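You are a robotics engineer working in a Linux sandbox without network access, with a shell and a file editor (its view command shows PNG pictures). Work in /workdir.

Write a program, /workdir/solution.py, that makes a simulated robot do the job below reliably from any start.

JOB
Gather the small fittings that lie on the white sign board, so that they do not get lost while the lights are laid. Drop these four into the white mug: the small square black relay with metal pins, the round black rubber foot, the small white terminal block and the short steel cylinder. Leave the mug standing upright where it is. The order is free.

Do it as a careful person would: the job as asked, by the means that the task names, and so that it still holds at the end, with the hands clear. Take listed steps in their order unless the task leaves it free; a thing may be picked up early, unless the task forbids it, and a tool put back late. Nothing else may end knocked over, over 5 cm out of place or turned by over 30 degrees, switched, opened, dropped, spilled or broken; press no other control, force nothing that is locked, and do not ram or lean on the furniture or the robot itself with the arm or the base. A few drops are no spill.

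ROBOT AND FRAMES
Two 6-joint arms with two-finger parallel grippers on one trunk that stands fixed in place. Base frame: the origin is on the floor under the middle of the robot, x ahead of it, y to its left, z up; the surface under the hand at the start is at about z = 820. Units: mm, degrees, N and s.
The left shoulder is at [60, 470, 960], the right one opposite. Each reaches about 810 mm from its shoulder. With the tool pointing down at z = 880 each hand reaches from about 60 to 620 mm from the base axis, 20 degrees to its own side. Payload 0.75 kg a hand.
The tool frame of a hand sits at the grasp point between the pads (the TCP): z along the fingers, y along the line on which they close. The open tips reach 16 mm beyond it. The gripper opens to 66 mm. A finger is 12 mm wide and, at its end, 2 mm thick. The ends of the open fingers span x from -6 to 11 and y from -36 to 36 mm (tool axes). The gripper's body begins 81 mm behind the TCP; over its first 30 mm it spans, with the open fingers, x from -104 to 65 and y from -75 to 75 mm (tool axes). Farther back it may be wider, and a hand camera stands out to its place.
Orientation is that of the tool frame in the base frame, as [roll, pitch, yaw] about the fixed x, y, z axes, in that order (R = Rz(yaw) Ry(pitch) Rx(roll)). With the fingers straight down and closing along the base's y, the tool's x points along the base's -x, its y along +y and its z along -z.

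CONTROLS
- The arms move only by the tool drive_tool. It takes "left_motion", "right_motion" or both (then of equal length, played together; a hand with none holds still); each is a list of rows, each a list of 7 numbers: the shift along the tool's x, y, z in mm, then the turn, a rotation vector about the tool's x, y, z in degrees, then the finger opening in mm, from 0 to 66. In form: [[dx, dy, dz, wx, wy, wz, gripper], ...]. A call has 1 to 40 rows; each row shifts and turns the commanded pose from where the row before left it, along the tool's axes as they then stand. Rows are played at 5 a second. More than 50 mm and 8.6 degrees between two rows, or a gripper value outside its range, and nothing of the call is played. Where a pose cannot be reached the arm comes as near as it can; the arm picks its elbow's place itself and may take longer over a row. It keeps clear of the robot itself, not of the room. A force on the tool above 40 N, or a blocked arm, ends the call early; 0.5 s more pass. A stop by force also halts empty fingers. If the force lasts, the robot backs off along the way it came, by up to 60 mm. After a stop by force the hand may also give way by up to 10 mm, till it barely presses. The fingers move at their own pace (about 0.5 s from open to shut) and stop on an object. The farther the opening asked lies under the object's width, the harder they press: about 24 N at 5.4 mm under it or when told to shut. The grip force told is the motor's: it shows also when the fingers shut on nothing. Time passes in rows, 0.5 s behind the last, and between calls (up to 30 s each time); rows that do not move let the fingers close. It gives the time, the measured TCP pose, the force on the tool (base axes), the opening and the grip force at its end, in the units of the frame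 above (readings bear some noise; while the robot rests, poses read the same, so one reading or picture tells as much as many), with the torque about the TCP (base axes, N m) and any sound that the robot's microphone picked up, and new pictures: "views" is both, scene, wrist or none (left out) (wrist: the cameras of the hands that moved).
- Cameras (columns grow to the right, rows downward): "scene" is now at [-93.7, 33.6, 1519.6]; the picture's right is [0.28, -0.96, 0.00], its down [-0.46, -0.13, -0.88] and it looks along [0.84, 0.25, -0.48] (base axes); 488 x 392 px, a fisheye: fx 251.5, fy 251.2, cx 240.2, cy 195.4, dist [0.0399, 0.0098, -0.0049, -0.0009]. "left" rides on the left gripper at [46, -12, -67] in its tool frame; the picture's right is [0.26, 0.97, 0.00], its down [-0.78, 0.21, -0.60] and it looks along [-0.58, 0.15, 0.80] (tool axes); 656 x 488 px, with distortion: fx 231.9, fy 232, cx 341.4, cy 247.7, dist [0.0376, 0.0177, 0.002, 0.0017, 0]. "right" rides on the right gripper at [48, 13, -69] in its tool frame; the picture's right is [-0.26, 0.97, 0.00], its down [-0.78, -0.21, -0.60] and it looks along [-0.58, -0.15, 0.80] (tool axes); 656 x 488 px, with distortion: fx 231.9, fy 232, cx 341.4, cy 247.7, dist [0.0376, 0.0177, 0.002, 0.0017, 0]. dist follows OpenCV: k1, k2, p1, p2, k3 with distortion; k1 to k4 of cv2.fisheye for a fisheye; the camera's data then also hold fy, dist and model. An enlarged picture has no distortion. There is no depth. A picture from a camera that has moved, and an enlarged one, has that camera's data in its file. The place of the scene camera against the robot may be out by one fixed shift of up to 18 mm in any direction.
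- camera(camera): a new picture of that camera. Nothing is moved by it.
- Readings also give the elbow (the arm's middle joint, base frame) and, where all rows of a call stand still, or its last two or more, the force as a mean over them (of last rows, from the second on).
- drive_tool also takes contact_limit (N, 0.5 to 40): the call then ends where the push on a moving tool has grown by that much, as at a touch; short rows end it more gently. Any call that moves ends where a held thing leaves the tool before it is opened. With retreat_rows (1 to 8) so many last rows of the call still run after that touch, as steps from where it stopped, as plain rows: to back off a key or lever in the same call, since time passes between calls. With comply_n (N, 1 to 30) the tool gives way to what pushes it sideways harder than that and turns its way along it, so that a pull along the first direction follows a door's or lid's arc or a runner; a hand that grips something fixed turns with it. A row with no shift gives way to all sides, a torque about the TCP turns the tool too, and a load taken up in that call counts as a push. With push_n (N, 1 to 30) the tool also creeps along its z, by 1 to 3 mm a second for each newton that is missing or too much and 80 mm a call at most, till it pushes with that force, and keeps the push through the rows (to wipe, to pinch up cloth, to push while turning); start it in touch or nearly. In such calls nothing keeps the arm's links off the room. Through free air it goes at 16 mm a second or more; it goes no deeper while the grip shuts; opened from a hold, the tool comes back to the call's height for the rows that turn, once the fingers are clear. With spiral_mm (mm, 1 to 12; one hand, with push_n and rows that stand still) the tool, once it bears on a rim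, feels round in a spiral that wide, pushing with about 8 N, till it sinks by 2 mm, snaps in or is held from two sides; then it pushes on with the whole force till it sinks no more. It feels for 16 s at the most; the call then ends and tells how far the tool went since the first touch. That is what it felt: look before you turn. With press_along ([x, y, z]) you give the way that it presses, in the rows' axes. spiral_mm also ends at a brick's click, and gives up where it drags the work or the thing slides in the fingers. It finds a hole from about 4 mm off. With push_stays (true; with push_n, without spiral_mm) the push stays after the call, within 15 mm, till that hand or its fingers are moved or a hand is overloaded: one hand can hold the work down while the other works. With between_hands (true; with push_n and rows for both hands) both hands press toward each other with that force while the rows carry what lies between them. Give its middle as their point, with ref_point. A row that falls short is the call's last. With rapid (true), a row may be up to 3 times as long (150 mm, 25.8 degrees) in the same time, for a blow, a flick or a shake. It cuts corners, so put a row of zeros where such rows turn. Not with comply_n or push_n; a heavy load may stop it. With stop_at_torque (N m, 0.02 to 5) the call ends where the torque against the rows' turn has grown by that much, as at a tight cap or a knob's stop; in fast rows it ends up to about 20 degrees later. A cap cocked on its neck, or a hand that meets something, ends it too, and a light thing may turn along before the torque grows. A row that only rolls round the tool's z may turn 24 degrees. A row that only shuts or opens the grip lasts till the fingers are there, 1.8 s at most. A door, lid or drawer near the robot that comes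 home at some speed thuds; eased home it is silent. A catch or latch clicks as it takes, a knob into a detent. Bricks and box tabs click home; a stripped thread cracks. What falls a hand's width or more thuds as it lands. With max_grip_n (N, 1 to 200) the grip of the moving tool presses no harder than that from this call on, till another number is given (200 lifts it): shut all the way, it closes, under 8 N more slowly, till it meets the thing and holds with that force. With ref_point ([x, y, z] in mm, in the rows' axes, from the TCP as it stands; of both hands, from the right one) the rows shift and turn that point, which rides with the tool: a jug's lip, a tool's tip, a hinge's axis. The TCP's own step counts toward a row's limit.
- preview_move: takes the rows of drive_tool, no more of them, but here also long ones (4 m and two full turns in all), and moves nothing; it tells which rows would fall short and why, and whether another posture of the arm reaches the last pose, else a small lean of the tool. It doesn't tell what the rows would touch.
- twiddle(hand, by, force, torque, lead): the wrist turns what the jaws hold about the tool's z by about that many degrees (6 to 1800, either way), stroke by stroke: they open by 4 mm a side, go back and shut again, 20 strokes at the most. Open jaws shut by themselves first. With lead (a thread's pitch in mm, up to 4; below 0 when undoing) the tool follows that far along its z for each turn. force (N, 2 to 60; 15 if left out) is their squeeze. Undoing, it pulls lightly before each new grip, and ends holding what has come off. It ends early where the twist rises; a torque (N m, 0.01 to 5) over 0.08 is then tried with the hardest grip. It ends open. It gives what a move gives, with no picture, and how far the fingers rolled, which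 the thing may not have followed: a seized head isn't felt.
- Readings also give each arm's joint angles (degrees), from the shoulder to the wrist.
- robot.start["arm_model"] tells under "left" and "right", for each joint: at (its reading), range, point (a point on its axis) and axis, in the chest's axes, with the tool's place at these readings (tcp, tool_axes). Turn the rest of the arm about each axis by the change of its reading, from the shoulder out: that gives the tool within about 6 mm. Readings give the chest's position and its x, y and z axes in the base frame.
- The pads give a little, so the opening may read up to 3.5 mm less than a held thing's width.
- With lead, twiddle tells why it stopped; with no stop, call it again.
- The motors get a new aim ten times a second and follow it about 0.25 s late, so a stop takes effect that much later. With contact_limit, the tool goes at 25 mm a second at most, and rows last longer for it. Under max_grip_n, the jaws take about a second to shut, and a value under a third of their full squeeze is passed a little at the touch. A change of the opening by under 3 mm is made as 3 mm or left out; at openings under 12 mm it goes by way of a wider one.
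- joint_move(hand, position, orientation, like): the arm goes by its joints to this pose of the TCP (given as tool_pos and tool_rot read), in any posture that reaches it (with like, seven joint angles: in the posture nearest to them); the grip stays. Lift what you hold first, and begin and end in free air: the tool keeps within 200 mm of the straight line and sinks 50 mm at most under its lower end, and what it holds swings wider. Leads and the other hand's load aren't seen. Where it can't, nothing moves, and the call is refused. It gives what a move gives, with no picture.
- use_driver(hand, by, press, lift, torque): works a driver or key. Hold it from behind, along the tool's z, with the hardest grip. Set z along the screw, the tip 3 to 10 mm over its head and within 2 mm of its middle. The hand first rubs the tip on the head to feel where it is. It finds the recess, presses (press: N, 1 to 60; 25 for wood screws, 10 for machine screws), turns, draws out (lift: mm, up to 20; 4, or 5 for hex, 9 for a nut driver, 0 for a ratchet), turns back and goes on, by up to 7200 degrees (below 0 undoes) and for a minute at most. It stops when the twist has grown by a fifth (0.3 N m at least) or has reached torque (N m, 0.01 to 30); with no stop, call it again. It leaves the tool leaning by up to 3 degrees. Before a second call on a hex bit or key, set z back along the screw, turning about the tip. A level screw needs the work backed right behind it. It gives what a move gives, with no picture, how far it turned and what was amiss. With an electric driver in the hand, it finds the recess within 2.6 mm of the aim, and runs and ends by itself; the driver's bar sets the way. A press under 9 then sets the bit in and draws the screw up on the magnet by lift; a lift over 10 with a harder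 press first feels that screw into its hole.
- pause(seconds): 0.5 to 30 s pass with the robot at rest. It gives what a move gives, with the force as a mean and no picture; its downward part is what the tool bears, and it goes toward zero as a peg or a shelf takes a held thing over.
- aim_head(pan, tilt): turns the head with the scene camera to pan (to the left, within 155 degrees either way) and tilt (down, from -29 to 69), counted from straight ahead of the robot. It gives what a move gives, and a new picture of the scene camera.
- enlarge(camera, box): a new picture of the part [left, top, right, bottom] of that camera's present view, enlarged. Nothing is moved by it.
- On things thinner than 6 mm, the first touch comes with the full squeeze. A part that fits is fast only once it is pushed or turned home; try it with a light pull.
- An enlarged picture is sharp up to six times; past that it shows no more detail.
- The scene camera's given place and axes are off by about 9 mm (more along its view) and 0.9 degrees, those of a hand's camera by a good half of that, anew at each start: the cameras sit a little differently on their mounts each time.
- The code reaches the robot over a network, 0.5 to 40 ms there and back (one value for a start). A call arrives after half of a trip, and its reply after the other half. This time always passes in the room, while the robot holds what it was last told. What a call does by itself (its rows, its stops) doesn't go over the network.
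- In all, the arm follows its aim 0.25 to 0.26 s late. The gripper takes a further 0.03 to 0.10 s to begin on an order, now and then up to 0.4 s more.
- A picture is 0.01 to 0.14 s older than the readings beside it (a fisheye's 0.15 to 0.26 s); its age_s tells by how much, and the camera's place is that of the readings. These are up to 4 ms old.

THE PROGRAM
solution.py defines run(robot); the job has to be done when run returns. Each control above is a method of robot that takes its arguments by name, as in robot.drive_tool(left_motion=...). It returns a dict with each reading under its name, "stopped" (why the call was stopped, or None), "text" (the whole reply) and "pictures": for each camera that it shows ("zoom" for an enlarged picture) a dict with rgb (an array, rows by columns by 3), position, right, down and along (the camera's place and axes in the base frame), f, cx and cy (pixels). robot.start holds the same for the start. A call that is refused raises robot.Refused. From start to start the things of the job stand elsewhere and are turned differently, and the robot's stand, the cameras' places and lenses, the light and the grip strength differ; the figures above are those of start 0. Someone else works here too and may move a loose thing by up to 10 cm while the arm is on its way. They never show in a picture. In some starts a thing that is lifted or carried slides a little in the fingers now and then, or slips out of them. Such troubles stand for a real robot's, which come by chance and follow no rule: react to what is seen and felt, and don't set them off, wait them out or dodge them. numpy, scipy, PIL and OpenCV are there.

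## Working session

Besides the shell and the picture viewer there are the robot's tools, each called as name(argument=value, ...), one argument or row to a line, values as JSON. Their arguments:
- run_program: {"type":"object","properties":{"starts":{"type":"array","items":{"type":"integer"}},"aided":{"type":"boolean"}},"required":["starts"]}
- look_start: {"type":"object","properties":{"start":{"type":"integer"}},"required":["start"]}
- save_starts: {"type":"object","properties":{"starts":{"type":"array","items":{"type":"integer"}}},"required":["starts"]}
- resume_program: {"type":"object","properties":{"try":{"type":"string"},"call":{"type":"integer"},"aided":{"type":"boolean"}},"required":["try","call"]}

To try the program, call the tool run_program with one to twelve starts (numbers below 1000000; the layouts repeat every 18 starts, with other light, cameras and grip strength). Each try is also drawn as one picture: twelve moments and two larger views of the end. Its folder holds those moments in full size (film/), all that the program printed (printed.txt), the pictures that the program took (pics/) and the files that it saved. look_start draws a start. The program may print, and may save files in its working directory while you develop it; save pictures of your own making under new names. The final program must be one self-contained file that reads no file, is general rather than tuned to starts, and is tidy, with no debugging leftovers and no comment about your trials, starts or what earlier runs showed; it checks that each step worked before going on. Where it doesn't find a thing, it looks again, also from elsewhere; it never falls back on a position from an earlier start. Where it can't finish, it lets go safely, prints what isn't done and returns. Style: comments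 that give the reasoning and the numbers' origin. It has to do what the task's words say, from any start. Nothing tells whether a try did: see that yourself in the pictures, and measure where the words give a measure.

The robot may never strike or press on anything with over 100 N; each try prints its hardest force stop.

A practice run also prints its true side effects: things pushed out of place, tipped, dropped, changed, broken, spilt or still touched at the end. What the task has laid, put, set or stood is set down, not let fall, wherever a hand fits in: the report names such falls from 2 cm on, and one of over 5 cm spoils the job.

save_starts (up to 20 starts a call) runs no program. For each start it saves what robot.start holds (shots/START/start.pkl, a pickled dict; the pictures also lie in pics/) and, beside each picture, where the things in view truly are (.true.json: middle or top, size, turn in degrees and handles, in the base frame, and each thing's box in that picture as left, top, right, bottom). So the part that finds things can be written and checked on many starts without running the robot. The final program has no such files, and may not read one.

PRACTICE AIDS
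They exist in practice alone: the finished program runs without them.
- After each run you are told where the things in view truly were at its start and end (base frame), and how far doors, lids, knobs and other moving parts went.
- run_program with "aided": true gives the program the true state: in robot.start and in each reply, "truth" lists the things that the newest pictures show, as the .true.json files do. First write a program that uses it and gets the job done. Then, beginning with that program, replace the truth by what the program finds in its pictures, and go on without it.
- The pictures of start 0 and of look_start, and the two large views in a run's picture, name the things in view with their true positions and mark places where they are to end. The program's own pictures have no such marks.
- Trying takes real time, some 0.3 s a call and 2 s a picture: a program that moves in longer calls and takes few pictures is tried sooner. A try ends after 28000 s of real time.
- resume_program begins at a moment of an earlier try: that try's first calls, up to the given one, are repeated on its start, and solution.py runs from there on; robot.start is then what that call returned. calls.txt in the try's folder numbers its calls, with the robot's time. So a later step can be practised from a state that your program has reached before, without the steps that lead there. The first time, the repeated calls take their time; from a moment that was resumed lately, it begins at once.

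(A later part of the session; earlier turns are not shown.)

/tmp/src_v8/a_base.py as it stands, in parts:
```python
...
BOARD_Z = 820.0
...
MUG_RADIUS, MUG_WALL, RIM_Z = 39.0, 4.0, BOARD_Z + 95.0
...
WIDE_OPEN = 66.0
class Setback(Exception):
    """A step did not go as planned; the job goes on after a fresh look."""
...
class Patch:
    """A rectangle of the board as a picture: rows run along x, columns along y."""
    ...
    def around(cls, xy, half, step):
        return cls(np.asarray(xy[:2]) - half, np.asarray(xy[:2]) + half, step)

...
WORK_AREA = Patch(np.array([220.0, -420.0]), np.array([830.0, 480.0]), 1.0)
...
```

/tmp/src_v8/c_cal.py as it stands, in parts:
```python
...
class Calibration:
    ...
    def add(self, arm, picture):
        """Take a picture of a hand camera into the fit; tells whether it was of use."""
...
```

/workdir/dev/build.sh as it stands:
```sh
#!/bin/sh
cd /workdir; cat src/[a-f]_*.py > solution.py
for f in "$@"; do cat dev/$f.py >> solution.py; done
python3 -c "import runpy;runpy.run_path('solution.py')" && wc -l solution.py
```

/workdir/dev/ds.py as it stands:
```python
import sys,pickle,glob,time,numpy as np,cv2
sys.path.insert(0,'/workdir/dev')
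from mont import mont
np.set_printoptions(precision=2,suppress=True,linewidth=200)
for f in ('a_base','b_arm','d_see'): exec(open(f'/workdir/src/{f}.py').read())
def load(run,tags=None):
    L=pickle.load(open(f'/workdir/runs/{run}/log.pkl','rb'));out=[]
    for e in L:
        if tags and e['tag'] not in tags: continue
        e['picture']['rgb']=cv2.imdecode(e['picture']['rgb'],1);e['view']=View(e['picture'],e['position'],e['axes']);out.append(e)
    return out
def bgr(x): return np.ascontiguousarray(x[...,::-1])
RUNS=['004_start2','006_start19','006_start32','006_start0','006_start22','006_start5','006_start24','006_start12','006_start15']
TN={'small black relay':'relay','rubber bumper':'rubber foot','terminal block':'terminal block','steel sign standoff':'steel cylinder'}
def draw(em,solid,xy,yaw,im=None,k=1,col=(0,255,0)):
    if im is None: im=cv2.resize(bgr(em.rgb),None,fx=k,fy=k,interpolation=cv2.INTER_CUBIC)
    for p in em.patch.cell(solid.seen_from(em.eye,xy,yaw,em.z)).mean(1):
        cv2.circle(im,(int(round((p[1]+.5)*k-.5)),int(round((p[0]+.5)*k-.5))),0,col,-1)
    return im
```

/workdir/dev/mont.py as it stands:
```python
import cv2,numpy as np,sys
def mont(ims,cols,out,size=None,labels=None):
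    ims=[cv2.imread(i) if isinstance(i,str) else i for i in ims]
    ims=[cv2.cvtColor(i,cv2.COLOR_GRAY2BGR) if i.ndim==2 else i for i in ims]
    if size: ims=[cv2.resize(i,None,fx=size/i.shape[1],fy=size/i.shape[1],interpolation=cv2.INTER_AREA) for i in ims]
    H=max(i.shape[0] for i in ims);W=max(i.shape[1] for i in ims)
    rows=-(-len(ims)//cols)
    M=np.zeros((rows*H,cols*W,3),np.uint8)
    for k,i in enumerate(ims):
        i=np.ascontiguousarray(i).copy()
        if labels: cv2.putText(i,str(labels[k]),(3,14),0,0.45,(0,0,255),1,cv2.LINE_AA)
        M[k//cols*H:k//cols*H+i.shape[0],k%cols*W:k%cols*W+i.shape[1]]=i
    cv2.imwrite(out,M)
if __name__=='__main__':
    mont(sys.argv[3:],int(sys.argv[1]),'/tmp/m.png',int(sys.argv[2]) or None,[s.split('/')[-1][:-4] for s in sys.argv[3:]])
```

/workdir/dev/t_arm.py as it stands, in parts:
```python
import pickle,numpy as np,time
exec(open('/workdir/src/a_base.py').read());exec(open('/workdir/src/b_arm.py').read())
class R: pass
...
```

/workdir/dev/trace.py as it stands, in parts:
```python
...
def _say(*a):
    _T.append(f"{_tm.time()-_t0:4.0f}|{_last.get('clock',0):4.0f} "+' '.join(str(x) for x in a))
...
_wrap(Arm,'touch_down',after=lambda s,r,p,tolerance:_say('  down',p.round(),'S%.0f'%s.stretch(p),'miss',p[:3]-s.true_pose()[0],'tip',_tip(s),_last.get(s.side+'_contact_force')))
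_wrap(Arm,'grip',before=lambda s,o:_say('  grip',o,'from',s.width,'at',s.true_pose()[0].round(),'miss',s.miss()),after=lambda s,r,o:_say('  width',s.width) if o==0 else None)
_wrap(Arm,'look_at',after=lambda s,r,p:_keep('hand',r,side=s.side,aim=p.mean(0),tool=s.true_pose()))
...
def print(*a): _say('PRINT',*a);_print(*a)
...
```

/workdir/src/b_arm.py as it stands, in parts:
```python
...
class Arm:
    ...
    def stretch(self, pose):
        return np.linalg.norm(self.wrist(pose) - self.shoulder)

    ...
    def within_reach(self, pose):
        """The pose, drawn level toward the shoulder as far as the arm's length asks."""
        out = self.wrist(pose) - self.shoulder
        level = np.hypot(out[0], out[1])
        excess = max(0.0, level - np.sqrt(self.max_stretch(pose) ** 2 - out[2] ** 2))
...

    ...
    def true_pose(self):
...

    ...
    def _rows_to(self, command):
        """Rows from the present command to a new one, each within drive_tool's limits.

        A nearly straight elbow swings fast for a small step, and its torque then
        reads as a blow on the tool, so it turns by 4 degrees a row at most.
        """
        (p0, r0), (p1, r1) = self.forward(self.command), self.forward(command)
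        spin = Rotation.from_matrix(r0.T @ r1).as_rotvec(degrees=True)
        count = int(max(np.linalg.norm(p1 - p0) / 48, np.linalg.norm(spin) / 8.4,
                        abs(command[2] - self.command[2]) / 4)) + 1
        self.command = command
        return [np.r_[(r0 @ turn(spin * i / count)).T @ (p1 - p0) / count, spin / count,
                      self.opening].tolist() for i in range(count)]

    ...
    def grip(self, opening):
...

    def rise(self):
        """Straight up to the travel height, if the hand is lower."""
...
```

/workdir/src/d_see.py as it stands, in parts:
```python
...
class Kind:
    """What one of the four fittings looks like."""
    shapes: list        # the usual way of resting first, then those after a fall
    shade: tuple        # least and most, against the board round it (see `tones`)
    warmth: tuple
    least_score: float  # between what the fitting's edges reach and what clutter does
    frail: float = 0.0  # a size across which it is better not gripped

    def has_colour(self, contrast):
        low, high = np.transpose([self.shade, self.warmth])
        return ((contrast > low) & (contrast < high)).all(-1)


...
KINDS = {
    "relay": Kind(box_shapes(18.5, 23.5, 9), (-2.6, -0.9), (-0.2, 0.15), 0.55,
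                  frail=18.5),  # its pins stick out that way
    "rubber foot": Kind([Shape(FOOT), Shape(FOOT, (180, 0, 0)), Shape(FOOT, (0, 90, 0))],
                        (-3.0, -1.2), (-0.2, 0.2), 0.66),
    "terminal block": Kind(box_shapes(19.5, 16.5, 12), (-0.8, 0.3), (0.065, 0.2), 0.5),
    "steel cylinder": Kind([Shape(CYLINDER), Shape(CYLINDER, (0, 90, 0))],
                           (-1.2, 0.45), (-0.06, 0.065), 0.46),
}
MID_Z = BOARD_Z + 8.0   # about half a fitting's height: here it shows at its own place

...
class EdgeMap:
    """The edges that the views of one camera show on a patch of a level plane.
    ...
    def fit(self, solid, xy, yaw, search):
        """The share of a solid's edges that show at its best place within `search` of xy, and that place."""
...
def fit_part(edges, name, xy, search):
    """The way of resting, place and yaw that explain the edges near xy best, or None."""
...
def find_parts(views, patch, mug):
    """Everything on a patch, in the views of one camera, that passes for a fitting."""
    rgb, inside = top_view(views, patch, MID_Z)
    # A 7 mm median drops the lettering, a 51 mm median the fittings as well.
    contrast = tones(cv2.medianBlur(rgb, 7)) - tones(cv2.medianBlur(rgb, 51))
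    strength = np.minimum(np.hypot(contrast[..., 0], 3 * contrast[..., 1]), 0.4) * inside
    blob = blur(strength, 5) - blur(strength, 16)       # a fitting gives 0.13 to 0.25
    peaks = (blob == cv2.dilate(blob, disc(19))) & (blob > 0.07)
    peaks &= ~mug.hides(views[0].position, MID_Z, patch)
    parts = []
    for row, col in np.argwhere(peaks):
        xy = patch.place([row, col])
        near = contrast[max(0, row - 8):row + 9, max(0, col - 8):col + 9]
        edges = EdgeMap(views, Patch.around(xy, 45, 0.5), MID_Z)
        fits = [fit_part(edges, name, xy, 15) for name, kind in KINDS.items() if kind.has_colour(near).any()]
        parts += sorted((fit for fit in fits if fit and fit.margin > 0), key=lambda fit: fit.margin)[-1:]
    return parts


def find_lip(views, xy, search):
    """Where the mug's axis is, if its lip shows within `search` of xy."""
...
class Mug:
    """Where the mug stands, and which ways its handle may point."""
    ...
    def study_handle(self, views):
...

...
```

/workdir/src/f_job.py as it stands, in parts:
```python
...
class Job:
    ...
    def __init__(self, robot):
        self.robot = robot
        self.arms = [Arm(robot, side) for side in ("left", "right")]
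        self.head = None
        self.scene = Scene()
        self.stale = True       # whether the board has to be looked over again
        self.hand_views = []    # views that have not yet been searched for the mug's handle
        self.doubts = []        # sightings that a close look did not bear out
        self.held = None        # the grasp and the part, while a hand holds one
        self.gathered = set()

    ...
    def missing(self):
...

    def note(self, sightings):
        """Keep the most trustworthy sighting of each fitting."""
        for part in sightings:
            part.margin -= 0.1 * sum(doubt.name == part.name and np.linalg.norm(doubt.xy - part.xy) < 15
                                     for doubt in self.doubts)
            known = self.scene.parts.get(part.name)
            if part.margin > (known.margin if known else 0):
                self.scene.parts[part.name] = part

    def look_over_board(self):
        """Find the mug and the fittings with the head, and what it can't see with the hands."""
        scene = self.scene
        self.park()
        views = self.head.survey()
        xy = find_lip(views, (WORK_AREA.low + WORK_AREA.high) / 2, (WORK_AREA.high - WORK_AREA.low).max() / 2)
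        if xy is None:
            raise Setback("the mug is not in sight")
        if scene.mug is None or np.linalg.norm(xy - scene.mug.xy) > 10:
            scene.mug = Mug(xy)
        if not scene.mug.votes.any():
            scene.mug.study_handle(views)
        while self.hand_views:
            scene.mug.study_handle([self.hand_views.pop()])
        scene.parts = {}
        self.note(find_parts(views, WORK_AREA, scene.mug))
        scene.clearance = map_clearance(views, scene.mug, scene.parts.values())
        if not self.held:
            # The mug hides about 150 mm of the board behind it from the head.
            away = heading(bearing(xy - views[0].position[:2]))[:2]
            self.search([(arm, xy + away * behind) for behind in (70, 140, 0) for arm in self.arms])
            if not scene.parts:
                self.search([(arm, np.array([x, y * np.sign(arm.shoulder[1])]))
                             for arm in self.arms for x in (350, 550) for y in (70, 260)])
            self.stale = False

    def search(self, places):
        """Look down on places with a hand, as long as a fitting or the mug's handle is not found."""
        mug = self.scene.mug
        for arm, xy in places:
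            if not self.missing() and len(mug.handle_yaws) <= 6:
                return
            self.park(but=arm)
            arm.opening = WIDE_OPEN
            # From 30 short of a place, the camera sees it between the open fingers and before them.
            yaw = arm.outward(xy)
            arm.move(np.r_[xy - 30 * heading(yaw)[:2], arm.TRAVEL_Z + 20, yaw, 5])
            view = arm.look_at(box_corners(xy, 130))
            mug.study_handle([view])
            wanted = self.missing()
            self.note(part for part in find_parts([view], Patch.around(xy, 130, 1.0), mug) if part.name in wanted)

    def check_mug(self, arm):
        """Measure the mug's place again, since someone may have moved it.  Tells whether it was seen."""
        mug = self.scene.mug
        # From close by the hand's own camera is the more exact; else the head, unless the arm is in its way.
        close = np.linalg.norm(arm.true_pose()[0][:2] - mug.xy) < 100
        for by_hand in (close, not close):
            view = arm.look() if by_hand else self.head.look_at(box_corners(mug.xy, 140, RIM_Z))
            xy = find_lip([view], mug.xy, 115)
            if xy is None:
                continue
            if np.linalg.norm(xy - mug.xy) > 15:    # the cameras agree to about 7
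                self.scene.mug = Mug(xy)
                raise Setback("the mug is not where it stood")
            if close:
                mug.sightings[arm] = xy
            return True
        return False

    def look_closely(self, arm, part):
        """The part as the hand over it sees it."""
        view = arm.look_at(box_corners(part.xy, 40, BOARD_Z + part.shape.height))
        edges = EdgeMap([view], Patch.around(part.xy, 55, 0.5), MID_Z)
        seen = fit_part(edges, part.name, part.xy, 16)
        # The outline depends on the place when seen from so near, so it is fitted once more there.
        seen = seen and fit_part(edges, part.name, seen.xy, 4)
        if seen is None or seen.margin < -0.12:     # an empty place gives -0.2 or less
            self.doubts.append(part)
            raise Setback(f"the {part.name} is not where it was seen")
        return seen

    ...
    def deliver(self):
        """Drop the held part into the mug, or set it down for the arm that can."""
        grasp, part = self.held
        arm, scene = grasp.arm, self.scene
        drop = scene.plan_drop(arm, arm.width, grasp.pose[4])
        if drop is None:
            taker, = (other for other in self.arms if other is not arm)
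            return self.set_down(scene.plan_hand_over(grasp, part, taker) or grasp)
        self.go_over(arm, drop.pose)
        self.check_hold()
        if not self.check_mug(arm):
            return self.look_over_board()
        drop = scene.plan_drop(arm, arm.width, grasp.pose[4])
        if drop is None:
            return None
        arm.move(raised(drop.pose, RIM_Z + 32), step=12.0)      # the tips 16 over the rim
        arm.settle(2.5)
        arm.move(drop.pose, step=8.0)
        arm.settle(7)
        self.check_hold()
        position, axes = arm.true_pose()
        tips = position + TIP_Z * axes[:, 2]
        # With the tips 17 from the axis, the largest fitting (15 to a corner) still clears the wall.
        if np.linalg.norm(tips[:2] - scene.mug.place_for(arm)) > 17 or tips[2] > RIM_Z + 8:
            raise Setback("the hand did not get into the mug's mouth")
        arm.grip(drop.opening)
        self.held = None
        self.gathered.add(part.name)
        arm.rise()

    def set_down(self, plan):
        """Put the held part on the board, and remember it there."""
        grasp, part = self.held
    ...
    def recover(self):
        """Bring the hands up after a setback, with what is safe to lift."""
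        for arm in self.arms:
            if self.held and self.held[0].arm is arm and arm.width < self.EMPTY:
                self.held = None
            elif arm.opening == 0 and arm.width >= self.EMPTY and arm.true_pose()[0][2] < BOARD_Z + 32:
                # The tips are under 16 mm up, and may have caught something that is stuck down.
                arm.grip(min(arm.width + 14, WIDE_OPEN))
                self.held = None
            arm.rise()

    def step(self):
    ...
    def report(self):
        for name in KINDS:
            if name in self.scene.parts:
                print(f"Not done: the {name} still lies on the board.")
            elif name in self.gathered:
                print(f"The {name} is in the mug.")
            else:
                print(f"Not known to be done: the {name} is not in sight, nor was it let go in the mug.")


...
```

```bash
cd /workdir; for s in 137 140 141 143; do echo == $s; cut -c1-200 runs/010_start$s/trace.txt | sed 's/the force on the tool.*//' | grep -B5 -A4 'Setback' | grep -v '  mug'; done
```

```text
== 137
 141|  57 cal [ 0.1  0.1 -0.4  9.  -0.6 -3.8] [array([-0.8, -0.4,  0.7,  3.8, -1. ,  2.1]), array([-0.8,  0.1,  0.6,  0.8,  1.7, -2.4])]
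 242|  57 board [541.  59.] [215.] ['steel0 [365.5  14. ] 0 m0.15', 'rubbe0 [415. 185.] 0 m0.25', 'relay0 [452.5 244.5] 112 m0.15', 'termi0 [ 630.5 -127. ] 82 m0.20']
 246|  57 pick rubbe0 [415. 185.] 0 m0.25 l [416. 184. 835. -24.   0.] o49 c0.0
 277|  84 PRINT Setback: the rubber foot is not where it was seen
 308|  90 board [541.  59.] [215.] ['steel0 [365.5  14. ] 0 m0.15', 'rubbe0 [415.5 131. ] 0 m0.25', 'relay0 [452.5 244.5] 112 m0.15', 'termi0 [ 630.5 -127. ] 82 m0.20']
 310|  90 pick rubbe0 [415.5 131. ] 0 m0.25 l [416. 130. 835. -74.   5.] o49 c0.1
--
 432| 158   seen relay0 [452. 245.] 112 m0.19 [-0.5  0.5]
 437| 161   down [453. 244. 835. -57.   0.] S460 miss [-1.5  0.2 -0.7] tip -0.4 [0.3, -2.5, 5.5]
 437| 161   grip 0 from 39.6 at [454. 243. 836.] miss [-1.5  0.2 -0.7]
 439| 162   width 22.9
 448| 167 PRINT Setback: stopped in row 5 (left hand): the held thing left the tool; the commanded pose is now the measured one
 497| 172 board [541.  59.] [215.] ['relay0 [514.5 174. ] 135 m0.19', 'termi0 [ 630.5 -127. ] 82 m0.21']
 498| 172 pick relay0 [514.5 174. ] 135 m0.19 l [513. 175. 836. -45.  20.] o54 c0.8
== 140
 296| 103   grip 26 from 16.5 at [486.  56. 912.] miss [ 1.4 -1.7  3.1]
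 304| 106 pick steel0 [454.5 -74. ] 0 m0.22 r [455. -73. 840.  30.   5.] o49 c0.1
 329| 122 PRINT Setback: the steel cylinder is not where it was seen
 369| 130 board [482.  60.] [70. 75.] ['relay0 [389.5 238. ] 30 m0.16', 'termi0 [459.5 -24.5] 45 m0.19', 'steel0 [535. -94.] 0 m0.19']
 371| 130 pick relay0 [389.5 238. ] 30 m0.16 l [390. 237. 835. -60.   0.] o34 c7.4
--
 518| 216   down [458. -27. 837.  45.  25.] S515 miss [-0.4  0.5 -0.3] tip -0.2 [4.5, 3.8, 5.9]
 518| 216   grip 0 from 45.6 at [459. -28. 837.] miss [-0.4  0.5 -0.3]
 520| 217   width 15.9
 541| 226   grip 25 from 15.9 at [485.  64. 927.] miss [-1.  -0.3 -1.4]
 546| 229 PRINT Setback: stopped in row 3 (right hand): 
 585| 237 board [482.  60.] [70. 75.] []
 585| 237 PRINT The relay is in the mug.
 585| 237 PRINT The rubber foot is in the mug.
 585| 237 PRINT The terminal block is in the mug.
== 141
 126|  54 cal [ -0.1  -1.1   0.3 -26.3  -7.7   4.8] [array([-1. , -0.5,  1.2,  2.2,  0.6,  1.5]), array([-1. , -0.5,  0.9,  3.5,  0.5, -1.6])]
 216|  54 board [561.  52.] [  0.   5. 355.] ['relay0 [353.5 197. ] 158 m0.18', 'steel0 [452.  68.] 0 m0.22', 'termi0 [480.   -2.5] 8 m0.23', 'rubbe0 [517.5 126. ] 0 m0.16']
 225|  54 pick relay0 [353.5 197. ] 158 m0.18 l [355. 196. 835. -23.   0.] o54 c0.0
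 256|  79 PRINT Setback: the relay is not where it was seen
 286|  84 board [561.  52.] [  0.   5. 355.] ['relay0 [299.  251.5] 158 m0.17', 'steel0 [452.  68.] 0 m0.23', 'termi0 [480.5  -2.5] 8 m0.23', 'rubbe0 [517. 126.] 0 m0.22']
 287|  84 pick relay0 [299.  251.5] 158 m0.17 l [300. 251. 835. -22.   0.] o54 c0.0
 312| 105   seen relay0 [298. 255.] 158 m0.27 [-1.   3.5]
 317| 109   down [299. 254. 835. -23.   0.] S331 miss [-0.8 -0.4 -0.8] tip -0.3 [3.1, -1.9, 7.4]
 317| 109   grip 0 from 54.0 at [300. 255. 836.] miss [-0.8 -0.4 -0.8]
 319| 110   width 22.8
 351| 125 PRINT Setback: stopped in row 2 (left hand): 
 364| 132   grip 32 from 22.8 at [566.  51. 925.] miss [ 0.2 -0.6  0.6]
 402| 140 board [561.  52.] [  0.   5. 355.] ['steel0 [452.  68.] 0 m0.23', 'termi0 [480.5  -2.5] 8 m0.23', 'rubbe0 [517.5 127. ] 0 m0.17']
 404| 140 pick steel0 [452.  68.] 0 m0.23 l [452.  68. 841. -46.  15.] o49 c0.5
== 143
 286| 100   grip 26 from 16.5 at [479. 106. 921.] miss [-0.  -0.5 -5.5]
 291| 103 pick relay0 [423.  326.5] 15 m0.28 l [425. 327. 835.  15.   0.] o54 c0.1
 304| 110 PRINT Setback: the relay is not where it was seen
 337| 115 board [477. 104.] [155. 160.] ['relay0 [395.  406.5] 15 m0.26', 'steel0 [545.   27.5] 0 m0.15', 'termi0 [553.5 -62.5] 135 m0.19']
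 338| 115 pick relay0 [395.  406.5] 15 m0.26 l [397. 407. 835.  15.   0.] o54 c0.1
```

```bash
cd /workdir; python3 - <<'E'
def edit(p,*pairs):
    s=open(p).read()
    for a,b in pairs:
        assert s.count(a)==1,(p,a,s.count(a))
        s=s.replace(a,b)
    open(p,'w').write(s)
edit('src/b_arm.py',
('''        A nearly straight elbow swings fast for a small step, and its torque then
        reads as a blow on the tool, so it turns by 4 degrees a row at most.
        """
''','''        A nearly straight elbow swings fast for a small step, and its torque then
        reads as a blow on the tool.  So it turns by 4 degrees a row at most, and by
        only one at the farthest stretch, where it reads about 35.
        """
        elbow_step = np.interp(min(command[2], self.command[2]), [35, 60], [1.0, 4.0])
'''),
("abs(command[2] - self.command[2]) / 4)) + 1","abs(command[2] - self.command[2]) / elbow_step)) + 1"))
edit('src/f_job.py',
('''        mug = self.scene.mug
        # From close by the hand's own camera is the more exact; else the head, unless the arm is in its way.
        close = np.linalg.norm(arm.true_pose()[0][:2] - mug.xy) < 100
        for by_hand in (close, not close):
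''','''        mug, position = self.scene.mug, arm.true_pose()[0]
        # From close by, the hand's own camera is the more exact; else the head is, unless
        # the arm is in its way.  A hand below the rim can't see the lip at all.
        close = np.linalg.norm(position[:2] - mug.xy) < 100
        for by_hand in (close, not close) if position[2] > RIM_Z else (False,):
'''),
("            if close:\n","            if close and by_hand:\n"),
('''        arm.grip(drop.opening)
        self.held = None
        self.gathered.add(part.name)
''','''        arm.grip(drop.opening)
        arm.grip(0)     # fingers that now meet show that the part has fallen
        if arm.width >= self.EMPTY:
            raise Setback(f"the {part.name} is still between the fingers")
        self.held = None
        self.gathered.add(part.name)
'''))
edit('dev/trace.py',("_say('  grip',o,'from'","_say('  grip',o,'S%.0f'%s.stretch(s.within_reach(s.goal)),'from'"))
E
dev/build.sh trace
python3 - <<'E'
import re,glob,collections,numpy as np
H=collections.defaultdict(list);C=collections.defaultdict(list)
for f in sorted(glob.glob('/workdir/runs/0[01][780]_*/trace.txt')):
    for l in open(f):
        if ' board ' in l:
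            for k,sh,m in re.findall(r"'(\w{5})(\d) \[[^\]]*\] -?\d+ m(-?[\d.]+)'",l): H[k+sh].append((float(m),f.split('/')[3]))
        if '  seen' in l:
            k,sh,m=re.search(r"seen (\w{5})(\d) .* m(-?[\d.]+) ",l).groups();C[k+sh].append((float(m),f.split('/')[3]))
for n,D in (('head',H),('close',C)):
    for k in sorted(D): print(n,k,len(D[k]),np.median([m for m,_ in D[k]]),sorted(set(D[k]))[:4])
E
grep -h ' cal ' runs/0[01][80]_*/trace.txt | cut -c10-150
```

```text
1423 solution.py
head relay0 48 0.16 [(0.07, '010_start126'), (0.1, '010_start142'), (0.12, '008_start108'), (0.13, '008_start109')]
head rubbe0 40 0.25 [(0.16, '010_start141'), (0.17, '010_start141'), (0.19, '010_start126'), (0.22, '010_start128')]
head steel0 47 0.21 [(0.01, '010_start139'), (0.09, '008_start117'), (0.15, '010_start137'), (0.15, '010_start143')]
head termi0 61 0.18 [(0.13, '007_start24'), (0.13, '010_start132'), (0.14, '007_start24'), (0.16, '010_start126')]
close relay0 26 0.22999999999999998 [(0.09, '010_start139'), (0.1, '010_start142'), (0.12, '008_start109'), (0.14, '008_start111')]
close rubbe0 20 0.26 [(0.23, '008_start113'), (0.24, '007_start32'), (0.24, '008_start117'), (0.24, '010_start141')]
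close rubbe1 4 0.25 [(0.24, '010_start126'), (0.25, '008_start108'), (0.25, '008_start115'), (0.25, '010_start140')]
close steel0 31 0.21 [(0.1, '010_start132'), (0.11, '008_start108'), (0.11, '008_start115'), (0.12, '007_start24')]
close termi0 36 0.24 [(0.16, '008_start116'), (0.17, '010_start132'), (0.18, '008_start108'), (0.19, '008_start111')]
 cal [  0.6  -0.8   0.4 -10.   -1.2  21.7] [array([ 0.7,  0.2, -0.5, -0.6, -1.1,  0.1]), array([ 0.7,  0.4, -0. , -3.2,  0.4, -0.7])]
 cal [-0.2  0.4 -1.8 -9.5 13.1 -2.1] [array([ 1.1, -0.3,  1. ,  0. , -1.4, -5.2]), array([-1.4, -0.4,  0.8,  2.2,  3.2, -2.4])]
 cal [ 0.4 -0.6  0.   0.3  3.9 11.4] [array([ 0.8,  0.7, -0.5, -1.3,  1.3,  4.1]), array([ 0.2,  0.2, -0.1, -1.4,  3. ,  2.2])]
 cal [ 0.2 -0.4  0.6 25.2  4.8 -9.3] [array([-1.5,  0.1,  0.2,  3.4, -0.1, -0.8]), array([ 1.2, -0.1,  0.4, -2.5, -2.3,  2.1])]
 cal [-0.5  0.6  0.4 -3.   0.4 11.5] [array([ 0.1,  0.4, -0.2,  0. , -1.8, -2.4]), array([ 0.5,  0.2, -0. , -2.4, -0.8,  1. ])]
 cal [ 1.   0.1  1.5  7.3 -0.6  5.7] [array([ 0.4,  0.6, -0.8, -3.6,  1.6, -0.5]), array([ 1.8,  0.4, -0.3, -3.5, -1.5,  0.7])]
 cal [ -0.3  -0.4   0.4 -12.6   7.   16.6] [array([ 0.2,  0.2, -0.2, -0.8, -0.6, -0.5]), array([ 0.5,  0.2,  0. , -2. , -0.4, -0.6])]
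 cal [-1.  -0.5 -1.1  1.6  5.7  2.3] [array([ 0.2, -0. ,  0.1,  1.7, -0.4, -2.4]), array([-1.1, -0.6,  1.3,  1.5,  1.7,  2. ])]
 cal [ 0.3 -0.3 -1.5  6.3 -3.2  0.8] [array([ 0.9,  0.2, -0.3, -0.6, -1.4, -0.1]), array([ 0.6,  0.2,  0.3, -2.8,  0.5, -0.5])]
 cal [0.2 0.5 0.5 0.6 0.8 5.3] [array([-0.5,  0.2, -0. ,  0.9, -1.2,  0.5]), array([ 1. ,  0.1, -0. , -2.4, -1.6, -2.2])]
 cal [ -0.4   0.4  -0.4  -6.5 -10.2   8.9] [array([-0.3,  0.1, -0.2,  1.9, -1.1, -1.8]), array([ 0.3,  0.6, -0.1, -2.4,  1.1,  0.1])]
 cal [  0.6   1.   -0.8  10.  -10.3  -1.7] [array([ 0.2, -0. ,  0.1, -0.8, -0.9,  0.1]), array([ 0.5,  0.1,  0.1, -2. , -0.5, -0.8])]
 cal [ 0.6 -1.  -0.4  9.6 11.3 -8.6] [array([-0.4, -0.6,  1.1,  2.2, -2.3,  1.2]), array([-0.6,  0. ,  0.1,  1.3, -0.6, -2.5])]
 cal [ 0.1  0.1 -0.4  9.  -0.6 -3.8] [array([-0.8, -0.4,  0.7,  3.8, -1. ,  2.1]), array([-0.8,  0.1,  0.6,  0.8,  1.7, -2.4])]
 cal [-0.8 -0.6 -1.1  5.   5.2 -7.4] [array([-0.3, -0.5,  0.8,  3.5, -2.6,  1.8]), array([-0.6, -0. ,  0. , -0.8,  3.6,  4.6])]
 cal [-1.1 -1.  -0.7 12.7  4.7  2.9] [array([ 1.1,  0.1,  0.2, -0.8, -2.2, -2.5]), array([-1.7,  0.2,  0. ,  3.3,  2.4, -1. ])]
 cal [ -0.2  -0.7   1.6   0.2  -2.3 -10.4] [array([-2.5, -0.5,  1.2,  2.6,  3.2,  2.7]), array([ 1.7,  0.1,  0.1, -0.1, -2.7, -1.2])]
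 cal [ -0.1  -1.1   0.3 -26.3  -7.7   4.8] [array([-1. , -0.5,  1.2,  2.2,  0.6,  1.5]), array([-1. , -0.5,  0.9,  3.5,  0.5, -1.6])]
 cal [-0.1  0.3  0.  -9.3 -3.7  2.4] [array([ 0.5,  0.1,  0.2, -1.6,  0.3, -0.3]), array([-0.2, -0. ,  0.4,  0.3,  0.6, -3. ])]
 cal [ 0.9 -0.5  0.3 -6.7  5.9 17.7] [array([ 0.4,  0.7, -0.8, -2.8,  0.7, -1. ]), array([ 1. ,  0.4, -0.2, -1.7, -1.7,  1.6])]
```

```bash
cd /workdir; grep -h 'board\|pick\|seen' runs/010_start139/trace.txt runs/010_start126/trace.txt runs/008_start117/trace.txt| cut -c1-200; cat > dev/t_weak.py <<'E'
exec(open('/workdir/dev/ds.py').read())
import re
ims=[];lab=[]
for run,key,name in (('010_start139','steel','steel cylinder'),('008_start117','steel','steel cylinder'),('010_start126','relay','relay'),('010_start142','relay','relay'),('010_start139','relay','relay'),('010_start132','termi','terminal block')):
    l=[l for l in open(f'/workdir/runs/{run}/trace.txt') if ' board ' in l][0]
    xy=np.array(re.search(key+r"\d \[([^\]]*)\]",l).group(1).split(),float)
    L=load(run,('head','hand'));sv=[e['view'] for e in L if e['tag']=='head'][12:24]
    hv=[[e['view']] for e in L if e['tag']=='hand' and np.linalg.norm(e['aim'][:2]-xy)<10 and e['tool'][0][2]<900][:1]
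    for views in [sv]+hv:
        edges=EdgeMap(views,Patch.around(xy,50,.5),MID_Z);p=fit_part(edges,name,xy,15)
        ims.append((draw(edges,p.shape,p.xy,p.yaw) if p else bgr(edges.rgb))[::-1,::-1]);lab.append(f"{run[-3:]} {key} {p.margin if p else -9:.2f}")
mont(ims,6,'/tmp/a.png',None,lab)
E
python3 dev/t_weak.py
```

```text
 249|  55 board [491. -32.] [270. 275.] ['relay0 [547. 202.] 22 m0.22', 'steel0 [ 582. -107.] 0 m0.01', 'termi0 [ 636.5 -172. ] 8 m0.18', 'rubbe0 [668.5 204. ] 0 m0.25']
 252|  55 pick termi0 [ 636.5 -172. ] 8 m0.18 r [ 634. -172.  837.    8.   30.] o46 c2.0
 290|  90   seen termi0 [ 636.5 -173.5] 8 m0.25 [ 0.  -1.5]
 319| 107 pick relay0 [547. 202.] 22 m0.22 l [548. 202. 835.  23.   5.] o54 c1.0
 340| 121   seen relay0 [550.5 204. ] 30 m0.09 [3.5 2. ]
 371| 138 pick steel0 [ 582. -107.] 0 m0.01 r [ 582. -109.  841.   80.   35.] o49 c4.6
 396| 153   seen steel0 [ 584. -109.] 0 m0.18 [ 2. -2.]
 431| 172 pick rubbe0 [668.5 204. ] 0 m0.25 l [666. 205. 836. -24.  30.] o49 c2.2
 458| 189   seen rubbe0 [672. 205.] 0 m0.27 [3.5 1. ]
 543| 216 board [491. -32.] [270. 275.] []
 227|  57 board [531.  71.] [180.] ['steel0 [482.5   4.5] 0 m0.17', 'rubbe0 [502. 192.] 0 m0.19', 'relay0 [599.  211.5] 120 m0.07', 'termi0 [ 664. -121.] 52 m0.16']
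 230|  57 pick rubbe0 [502. 192.] 0 m0.19 l [502. 192. 836. -32.  10.] o49 c0.3
 261|  83   seen rubbe1 [501.5 194. ] 0 m0.24 [-0.5  2. ]
 294| 101 pick relay0 [599.  211.5] 120 m0.07 l [599. 212. 836. -60.  15.] o54 c0.6
 304| 106   seen relay0 [601.5 212.5] 120 m0.16 [2.5 1. ]
 345| 125 pick steel0 [482.5   4.5] 0 m0.17 l [481.   4. 841.  12.  35.] o35 c8.6
 358| 132   seen steel0 [482.    6.5] 0 m0.22 [-0.5  2. ]
 398| 153 pick termi0 [ 664. -121.] 52 m0.16 r [ 662. -123.  836.   43.   40.] o46 c8.1
 421| 167   seen termi0 [ 666. -119.] 52 m0.20 [2. 2.]
 468| 192 pick termi0 [329.8 109.1] 75 m0.20 l [331. 109. 836. -15.   5.] o50 c0.2
 489| 204   seen termi0 [329.8 110.1] 60 m0.22 [0. 1.]
 559| 230 board [531.  71.] [180.] []
 186|  56 board [555. 207.] [175.] ['steel0 [379.5  81. ] 0 m0.09', 'termi0 [429.  15.] 165 m0.23', 'relay0 [443. 104.] 52 m0.14', 'rubbe0 [624. 316.] 0 m0.23']
 187|  56 pick steel0 [379.5  81. ] 0 m0.09 l [381.  80. 840. -36.   0.] o49 c0.0
 223|  82   seen steel0 [381.5  81.5] 0 m0.17 [2.  0.5]
 257|  99 pick termi0 [429.  15.] 165 m0.23 l [429.  15. 837. -15.  15.] o46 c0.6
 270| 104   seen termi0 [430.5  14.5] 165 m0.26 [ 1.5 -0.5]
 309| 124 pick relay0 [443. 104.] 52 m0.14 l [ 442.  103.  835. -127.    0.] o54 c0.6
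 324| 130   seen relay0 [442. 104.] 52 m0.15 [-1.  0.]
 359| 149 pick rubbe0 [624. 316.] 0 m0.23 l [624. 317. 836. -60.  15.] o49 c1.0
 368| 154   seen rubbe0 [625.5 315.5] 0 m0.24 [ 1.5 -0.5]
 437| 175 board [557. 207.] [175.] []
```

View /tmp/a.png

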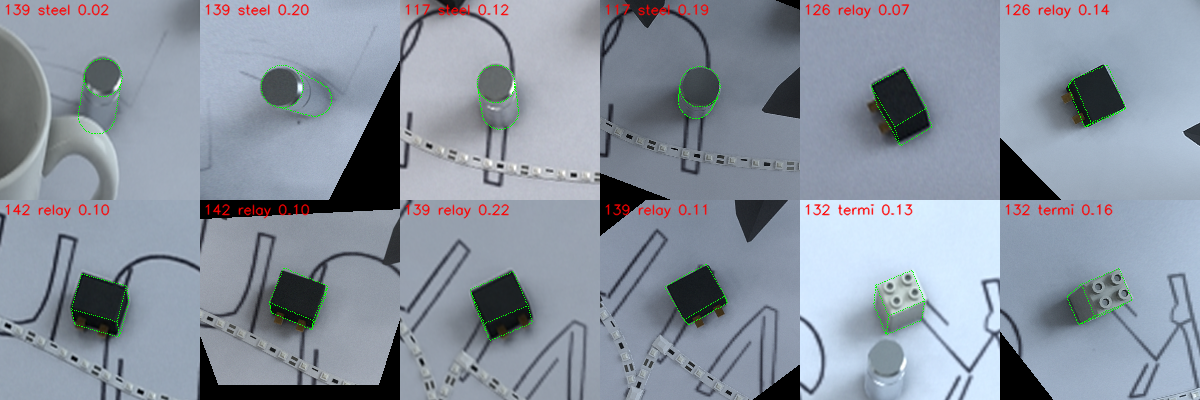

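```bash
cd /workdir; python3 - <<'E'
def edit(p,*pairs):
    s=open(p).read()
    for a,b in pairs:
        assert s.count(a)==1,(p,a,s.count(a))
        s=s.replace(a,b)
    open(p,'w').write(s)
edit('src/d_see.py',
('''MID_Z = BOARD_Z + 8.0 ''','''FAINT = 0.12            # clutter beside a fitting can push its score this far under the least
MID_Z = BOARD_Z + 8.0 '''),
('''"""Everything on a patch, in the views of one camera, that passes for a fitting."""''','''"""Everything on a patch, in the views of one camera, that may be a fitting."""'''),
('''        parts += sorted((fit for fit in fits if fit and fit.margin > 0), key=lambda fit: fit.margin)[-1:]
''','''        parts += sorted(filter(None, fits), key=lambda fit: fit.margin)[-1:]
'''))
edit('src/f_job.py',
('''        self.doubts = []        # sightings''','''        self.faint = {}         # by name, sightings too weak to act on while there are others
        self.doubts = []        # sightings'''),
('''            part.margin -= 0.1 * sum(doubt.name == part.name and np.linalg.norm(doubt.xy - part.xy) < 15
                                     for doubt in self.doubts)
            known = self.scene.parts.get(part.name)
            if part.margin > (known.margin if known else 0):
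                self.scene.parts[part.name] = part
''','''            part.margin -= FAINT * sum(doubt.name == part.name and np.linalg.norm(doubt.xy - part.xy) < 15
                                       for doubt in self.doubts)
            known = self.scene.parts if part.margin > 0 else self.faint
            if part.margin > (known[part.name].margin if part.name in known else -FAINT):
                known[part.name] = part
'''),
("        scene.parts = {}\n","        scene.parts, self.faint = {}, {}\n"),
('''                             for arm in self.arms for x in (350, 550) for y in (70, 260)])
''','''                             for arm in self.arms for x in (350, 550) for y in (70, 260)])
            if not scene.parts:
                scene.parts = {name: self.faint[name] for name in self.missing() if name in self.faint}
'''),
('''        if seen is None or seen.margin < -0.12:     # an empty place gives -0.2 or less
''','''        # A clear first sighting makes up for a faint second; an empty place gives -0.2 or less.
        if seen is None or seen.margin + min(part.margin, FAINT) < 0:
'''),
('''            if self.held and self.held[0].arm is arm and arm.width < self.EMPTY:
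                self.held = None
            elif arm.opening == 0 and arm.width >= self.EMPTY and arm.true_pose()[0][2] < BOARD_Z + 32:
                # The tips are under 16 mm up, and may have caught something that is stuck down.
                arm.grip(min(arm.width + 14, WIDE_OPEN))
                self.held = None
            arm.rise()
''','''            # Tips that are under 16 mm up may have caught something that is stuck down.
            if arm.opening == 0 and arm.true_pose()[0][2] < BOARD_Z + 32:
                arm.grip(min(arm.width + 14, WIDE_OPEN))
            if self.held and self.held[0].arm is arm and (arm.opening > 0 or arm.width < self.EMPTY):
                self.held = None
            arm.rise()
'''),
("the {name} still lies on the board.","the {name} was last seen on the board."))
E
dev/build.sh trace
cat > dev/t_faint.py <<'E'
exec(open('/workdir/dev/ds.py').read())
import re
for run in sys.argv[1:]:
    L=load(run,('head','hand'))
    sv=[e['view'] for e in L if e['tag']=='head' and e['aim'][2]<830][-12:]
    mug=Mug(find_lip(sv,(WORK_AREA.low+WORK_AREA.high)/2,450));mug.study_handle(sv)
    f=lambda P:[(p.name[:5]+str(KINDS[p.name].shapes.index(p.shape)),p.xy.round().tolist(),round(p.margin,2)) for p in P if p.margin>-FAINT]
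    print(run,mug.xy,'head',f(find_parts(sv,WORK_AREA,mug)))
    hs=[e for e in L if e['tag']=='hand' and e['tool'][0][2]>950 and abs(e['aim'][2]-820)<1][-14:]
    if len(hs)>8:
        print('   hand',sum((f(find_parts([e['view']],Patch.around(e['aim'][:2],130,1.),mug)) for e in hs),[]))
E
timeout 550 python3 dev/t_faint.py 009_start120 009_start121 009_start123 010_start128 010_start132 010_start136 010_start139 010_start142 010_start143 008_start113 008_start112
```

```text
1427 solution.py
009_start120 [462.  -3.] head [('steel1', [509.0, -380.0], np.float64(-0.07)), ('steel1', [509.0, -380.0], np.float64(-0.08))]
   hand [('steel1', [386.0, 88.0], np.float64(-0.08)), ('relay0', [465.0, 106.0], np.float64(0.18)), ('steel1', [378.0, -90.0], np.float64(-0.11)), ('steel0', [453.0, 136.0], np.float64(-0.09)), ('steel0', [464.0, 92.0], np.float64(-0.08)), ('steel0', [464.0, 92.0], np.float64(-0.06)), ('termi0', [504.0, -38.0], np.float64(0.08)), ('relay0', [460.0, 127.0], np.float64(0.21)), ('steel1', [416.0, 126.0], np.float64(-0.1)), ('termi0', [504.0, -37.0], np.float64(0.22)), ('termi0', [504.0, -37.0], np.float64(0.2)), ('relay2', [563.0, -138.0], np.float64(-0.1)), ('termi0', [505.0, -37.0], np.float64(0.19)), ('steel1', [553.0, 84.0], np.float64(-0.06)), ('steel0', [609.0, 117.0], np.float64(-0.07)), ('steel0', [366.0, 92.0], np.float64(-0.12)), ('relay0', [460.0, 126.0], np.float64(0.24)), ('steel1', [378.0, -90.0], np.float64(-0.12)), ('steel0', [456.0, 138.0], np.float64(-0.05)), ('termi0', [504.0, -38.0], np.float64(0.08)), ('termi0', [504.0, -37.0], np.float64(0.25)), ('termi0', [504.0, -37.0], np.float64(0.23)), ('steel1', [560.0, 39.0], np.float64(-0.07)), ('steel1', [564.0, -151.0], np.float64(-0.04)), ('termi0', [504.0, -37.0], np.float64(0.21)), ('steel1',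 [553.0, 87.0], np.float64(-0.05)), ('steel1', [605.0, 111.0], np.float64(0.07)), ('steel1', [390.0, 90.0], np.float64(-0.06)), ('steel0', [456.0, 134.0], np.float64(-0.08)), ('termi0', [504.0, -38.0], np.float64(0.14))]
009_start121 [487. -33.] head [('steel1', [450.0, 43.0], np.float64(-0.07)), ('termi2', [563.0, -400.0], np.float64(-0.08)), ('termi0', [570.0, -406.0], np.float64(-0.07))]
   hand [('relay2', [689.0, 85.0], np.float64(-0.05)), ('steel1', [548.0, 104.0], np.float64(-0.03)), ('steel0', [581.0, 72.0], np.float64(-0.03)), ('steel1', [584.0, 76.0], np.float64(0.01)), ('steel1', [475.0, 38.0], np.float64(-0.05)), ('steel1', [456.0, 78.0], np.float64(-0.11)), ('steel1', [495.0, 136.0], np.float64(-0.06)), ('steel1', [462.0, 8.0], np.float64(-0.07)), ('steel1', [440.0, -134.0], np.float64(-0.11)), ('steel1', [466.0, -226.0], np.float64(-0.05)), ('steel1', [465.0, -226.0], np.float64(-0.02)), ('steel1', [460.0, -214.0], np.float64(0.01)), ('steel1', [472.0, -302.0], np.float64(-0.04)), ('relay1', [616.0, -125.0], np.float64(-0.12))]
009_start123 [564.  53.] head [('steel1', [356.0, 52.0], np.float64(-0.09)), ('steel1', [516.0, -366.0], np.float64(-0.1)), ('steel1', [516.0, -366.0], np.float64(-0.1))]
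   hand [('steel1', [518.0, 64.0], np.float64(-0.09)), ('steel1', [509.0, 88.0], np.float64(-0.11)), ('steel0', [560.0, -89.0], np.float64(-0.07)), ('steel1', [474.0, 172.0], np.float64(-0.04)), ('steel1', [653.0, -54.0], np.float64(-0.11)), ('steel1', [417.0, -26.0], np.float64(-0.11)), ('steel1', [416.0, 100.0], np.float64(-0.08)), ('steel1', [428.0, 204.0], np.float64(-0.03)), ('steel0', [422.0, 72.0], np.float64(-0.1)), ('steel1', [622.0, 158.0], np.float64(-0.01)), ('steel1', [405.0, -155.0], np.float64(-0.09)), ('steel0', [398.0, -167.0], np.float64(-0.08)), ('steel0', [447.0, -219.0], np.float64(-0.12)), ('steel0', [468.0, -284.0], np.float64(-0.11)), ('steel0', [510.0, -383.0], np.float64(-0.04)), ('steel1', [522.0, -368.0], np.float64(-0.06))]
010_start128 [475. 132.] head [('steel1', [400.0, -360.0], np.float64(-0.1)), ('steel1', [466.0, -292.0], np.float64(-0.11)), ('steel1', [525.0, -322.0], np.float64(-0.12))]
010_start132 [458. 112.] head [('steel1', [392.0, -360.0], np.float64(-0.09)), ('steel0', [494.0, -302.0], np.float64(-0.09))]
010_start136 [449.  15.] head [('steel1', [486.0, -414.0], np.float64(-0.11)), ('steel1', [517.0, -420.0], np.float64(-0.1)), ('steel1', [519.0, -421.0], np.float64(-0.07))]
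010_start139 [491. -32.] head [('steel0', [216.0, 176.0], np.float64(-0.09)), ('steel1', [456.0, 43.0], np.float64(-0.12)), ('steel1', [525.0, -422.0], np.float64(-0.12)), ('steel1', [548.0, -412.0], np.float64(-0.08))]
010_start142 [588. 107.] head [('steel1', [440.0, -405.0], np.float64(-0.09)), ('steel1', [564.0, -368.0], np.float64(-0.09)), ('steel1', [563.0, -367.0], np.float64(-0.12))]
010_start143 [477. 104.] head [('steel1', [469.0, -290.0], np.float64(-0.1)), ('steel1', [525.0, -320.0], np.float64(-0.1)), ('steel1', [524.0, -320.0], np.float64(-0.1))]
008_start113 [ 521. -125.] head [('steel0', [483.0, -414.0], np.float64(-0.11)), ('steel1', [508.0, -411.0], np.float64(-0.07))]
008_start112 [597. 147.] head [('steel0', [514.0, -308.0], np.float64(-0.12)), ('steel1', [573.0, -369.0], np.float64(-0.08)), ('steel1', [572.0, -368.0], np.float64(-0.09))]
```

```bash
cd /workdir; python3 - <<'E'
def edit(p,*pairs):
    s=open(p).read()
    for a,b in pairs:
        assert s.count(a)==1,(p,a,s.count(a))
        s=s.replace(a,b)
    open(p,'w').write(s)
edit('src/d_see.py',
('''FAINT = 0.12            # clutter beside a fitting can push its score this far under the least
''',''),
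('''    frail: float = 0.0  # a size across which it is better not gripped
''','''    frail: float = 0.0  # a size across which it is better not gripped
    leeway: float = 0.12    # how far clutter beside it can push its score under the least
'''),
('''(-1.2, 0.45), (-0.06, 0.065), 0.46),
''','''(-1.2, 0.45), (-0.06, 0.065), 0.46,
                           leeway=0.0),     # too much else passes for it under that
'''))
edit('src/f_job.py',
("part.margin -= FAINT * sum(doubt.name == part.name and np.linalg.norm(doubt.xy - part.xy) < 15\n                                       for doubt","part.margin -= 0.1 * sum(doubt.name == part.name and np.linalg.norm(doubt.xy - part.xy) < 15\n                                     for doubt"),
("if part.name in known else -FAINT):","if part.name in known else -KINDS[part.name].leeway):"),
("min(part.margin, FAINT) < 0","min(part.margin, 0.12) < 0"))
E
grep -n FAINT src/*; dev/build.sh trace
```

```text
1428 solution.py
```

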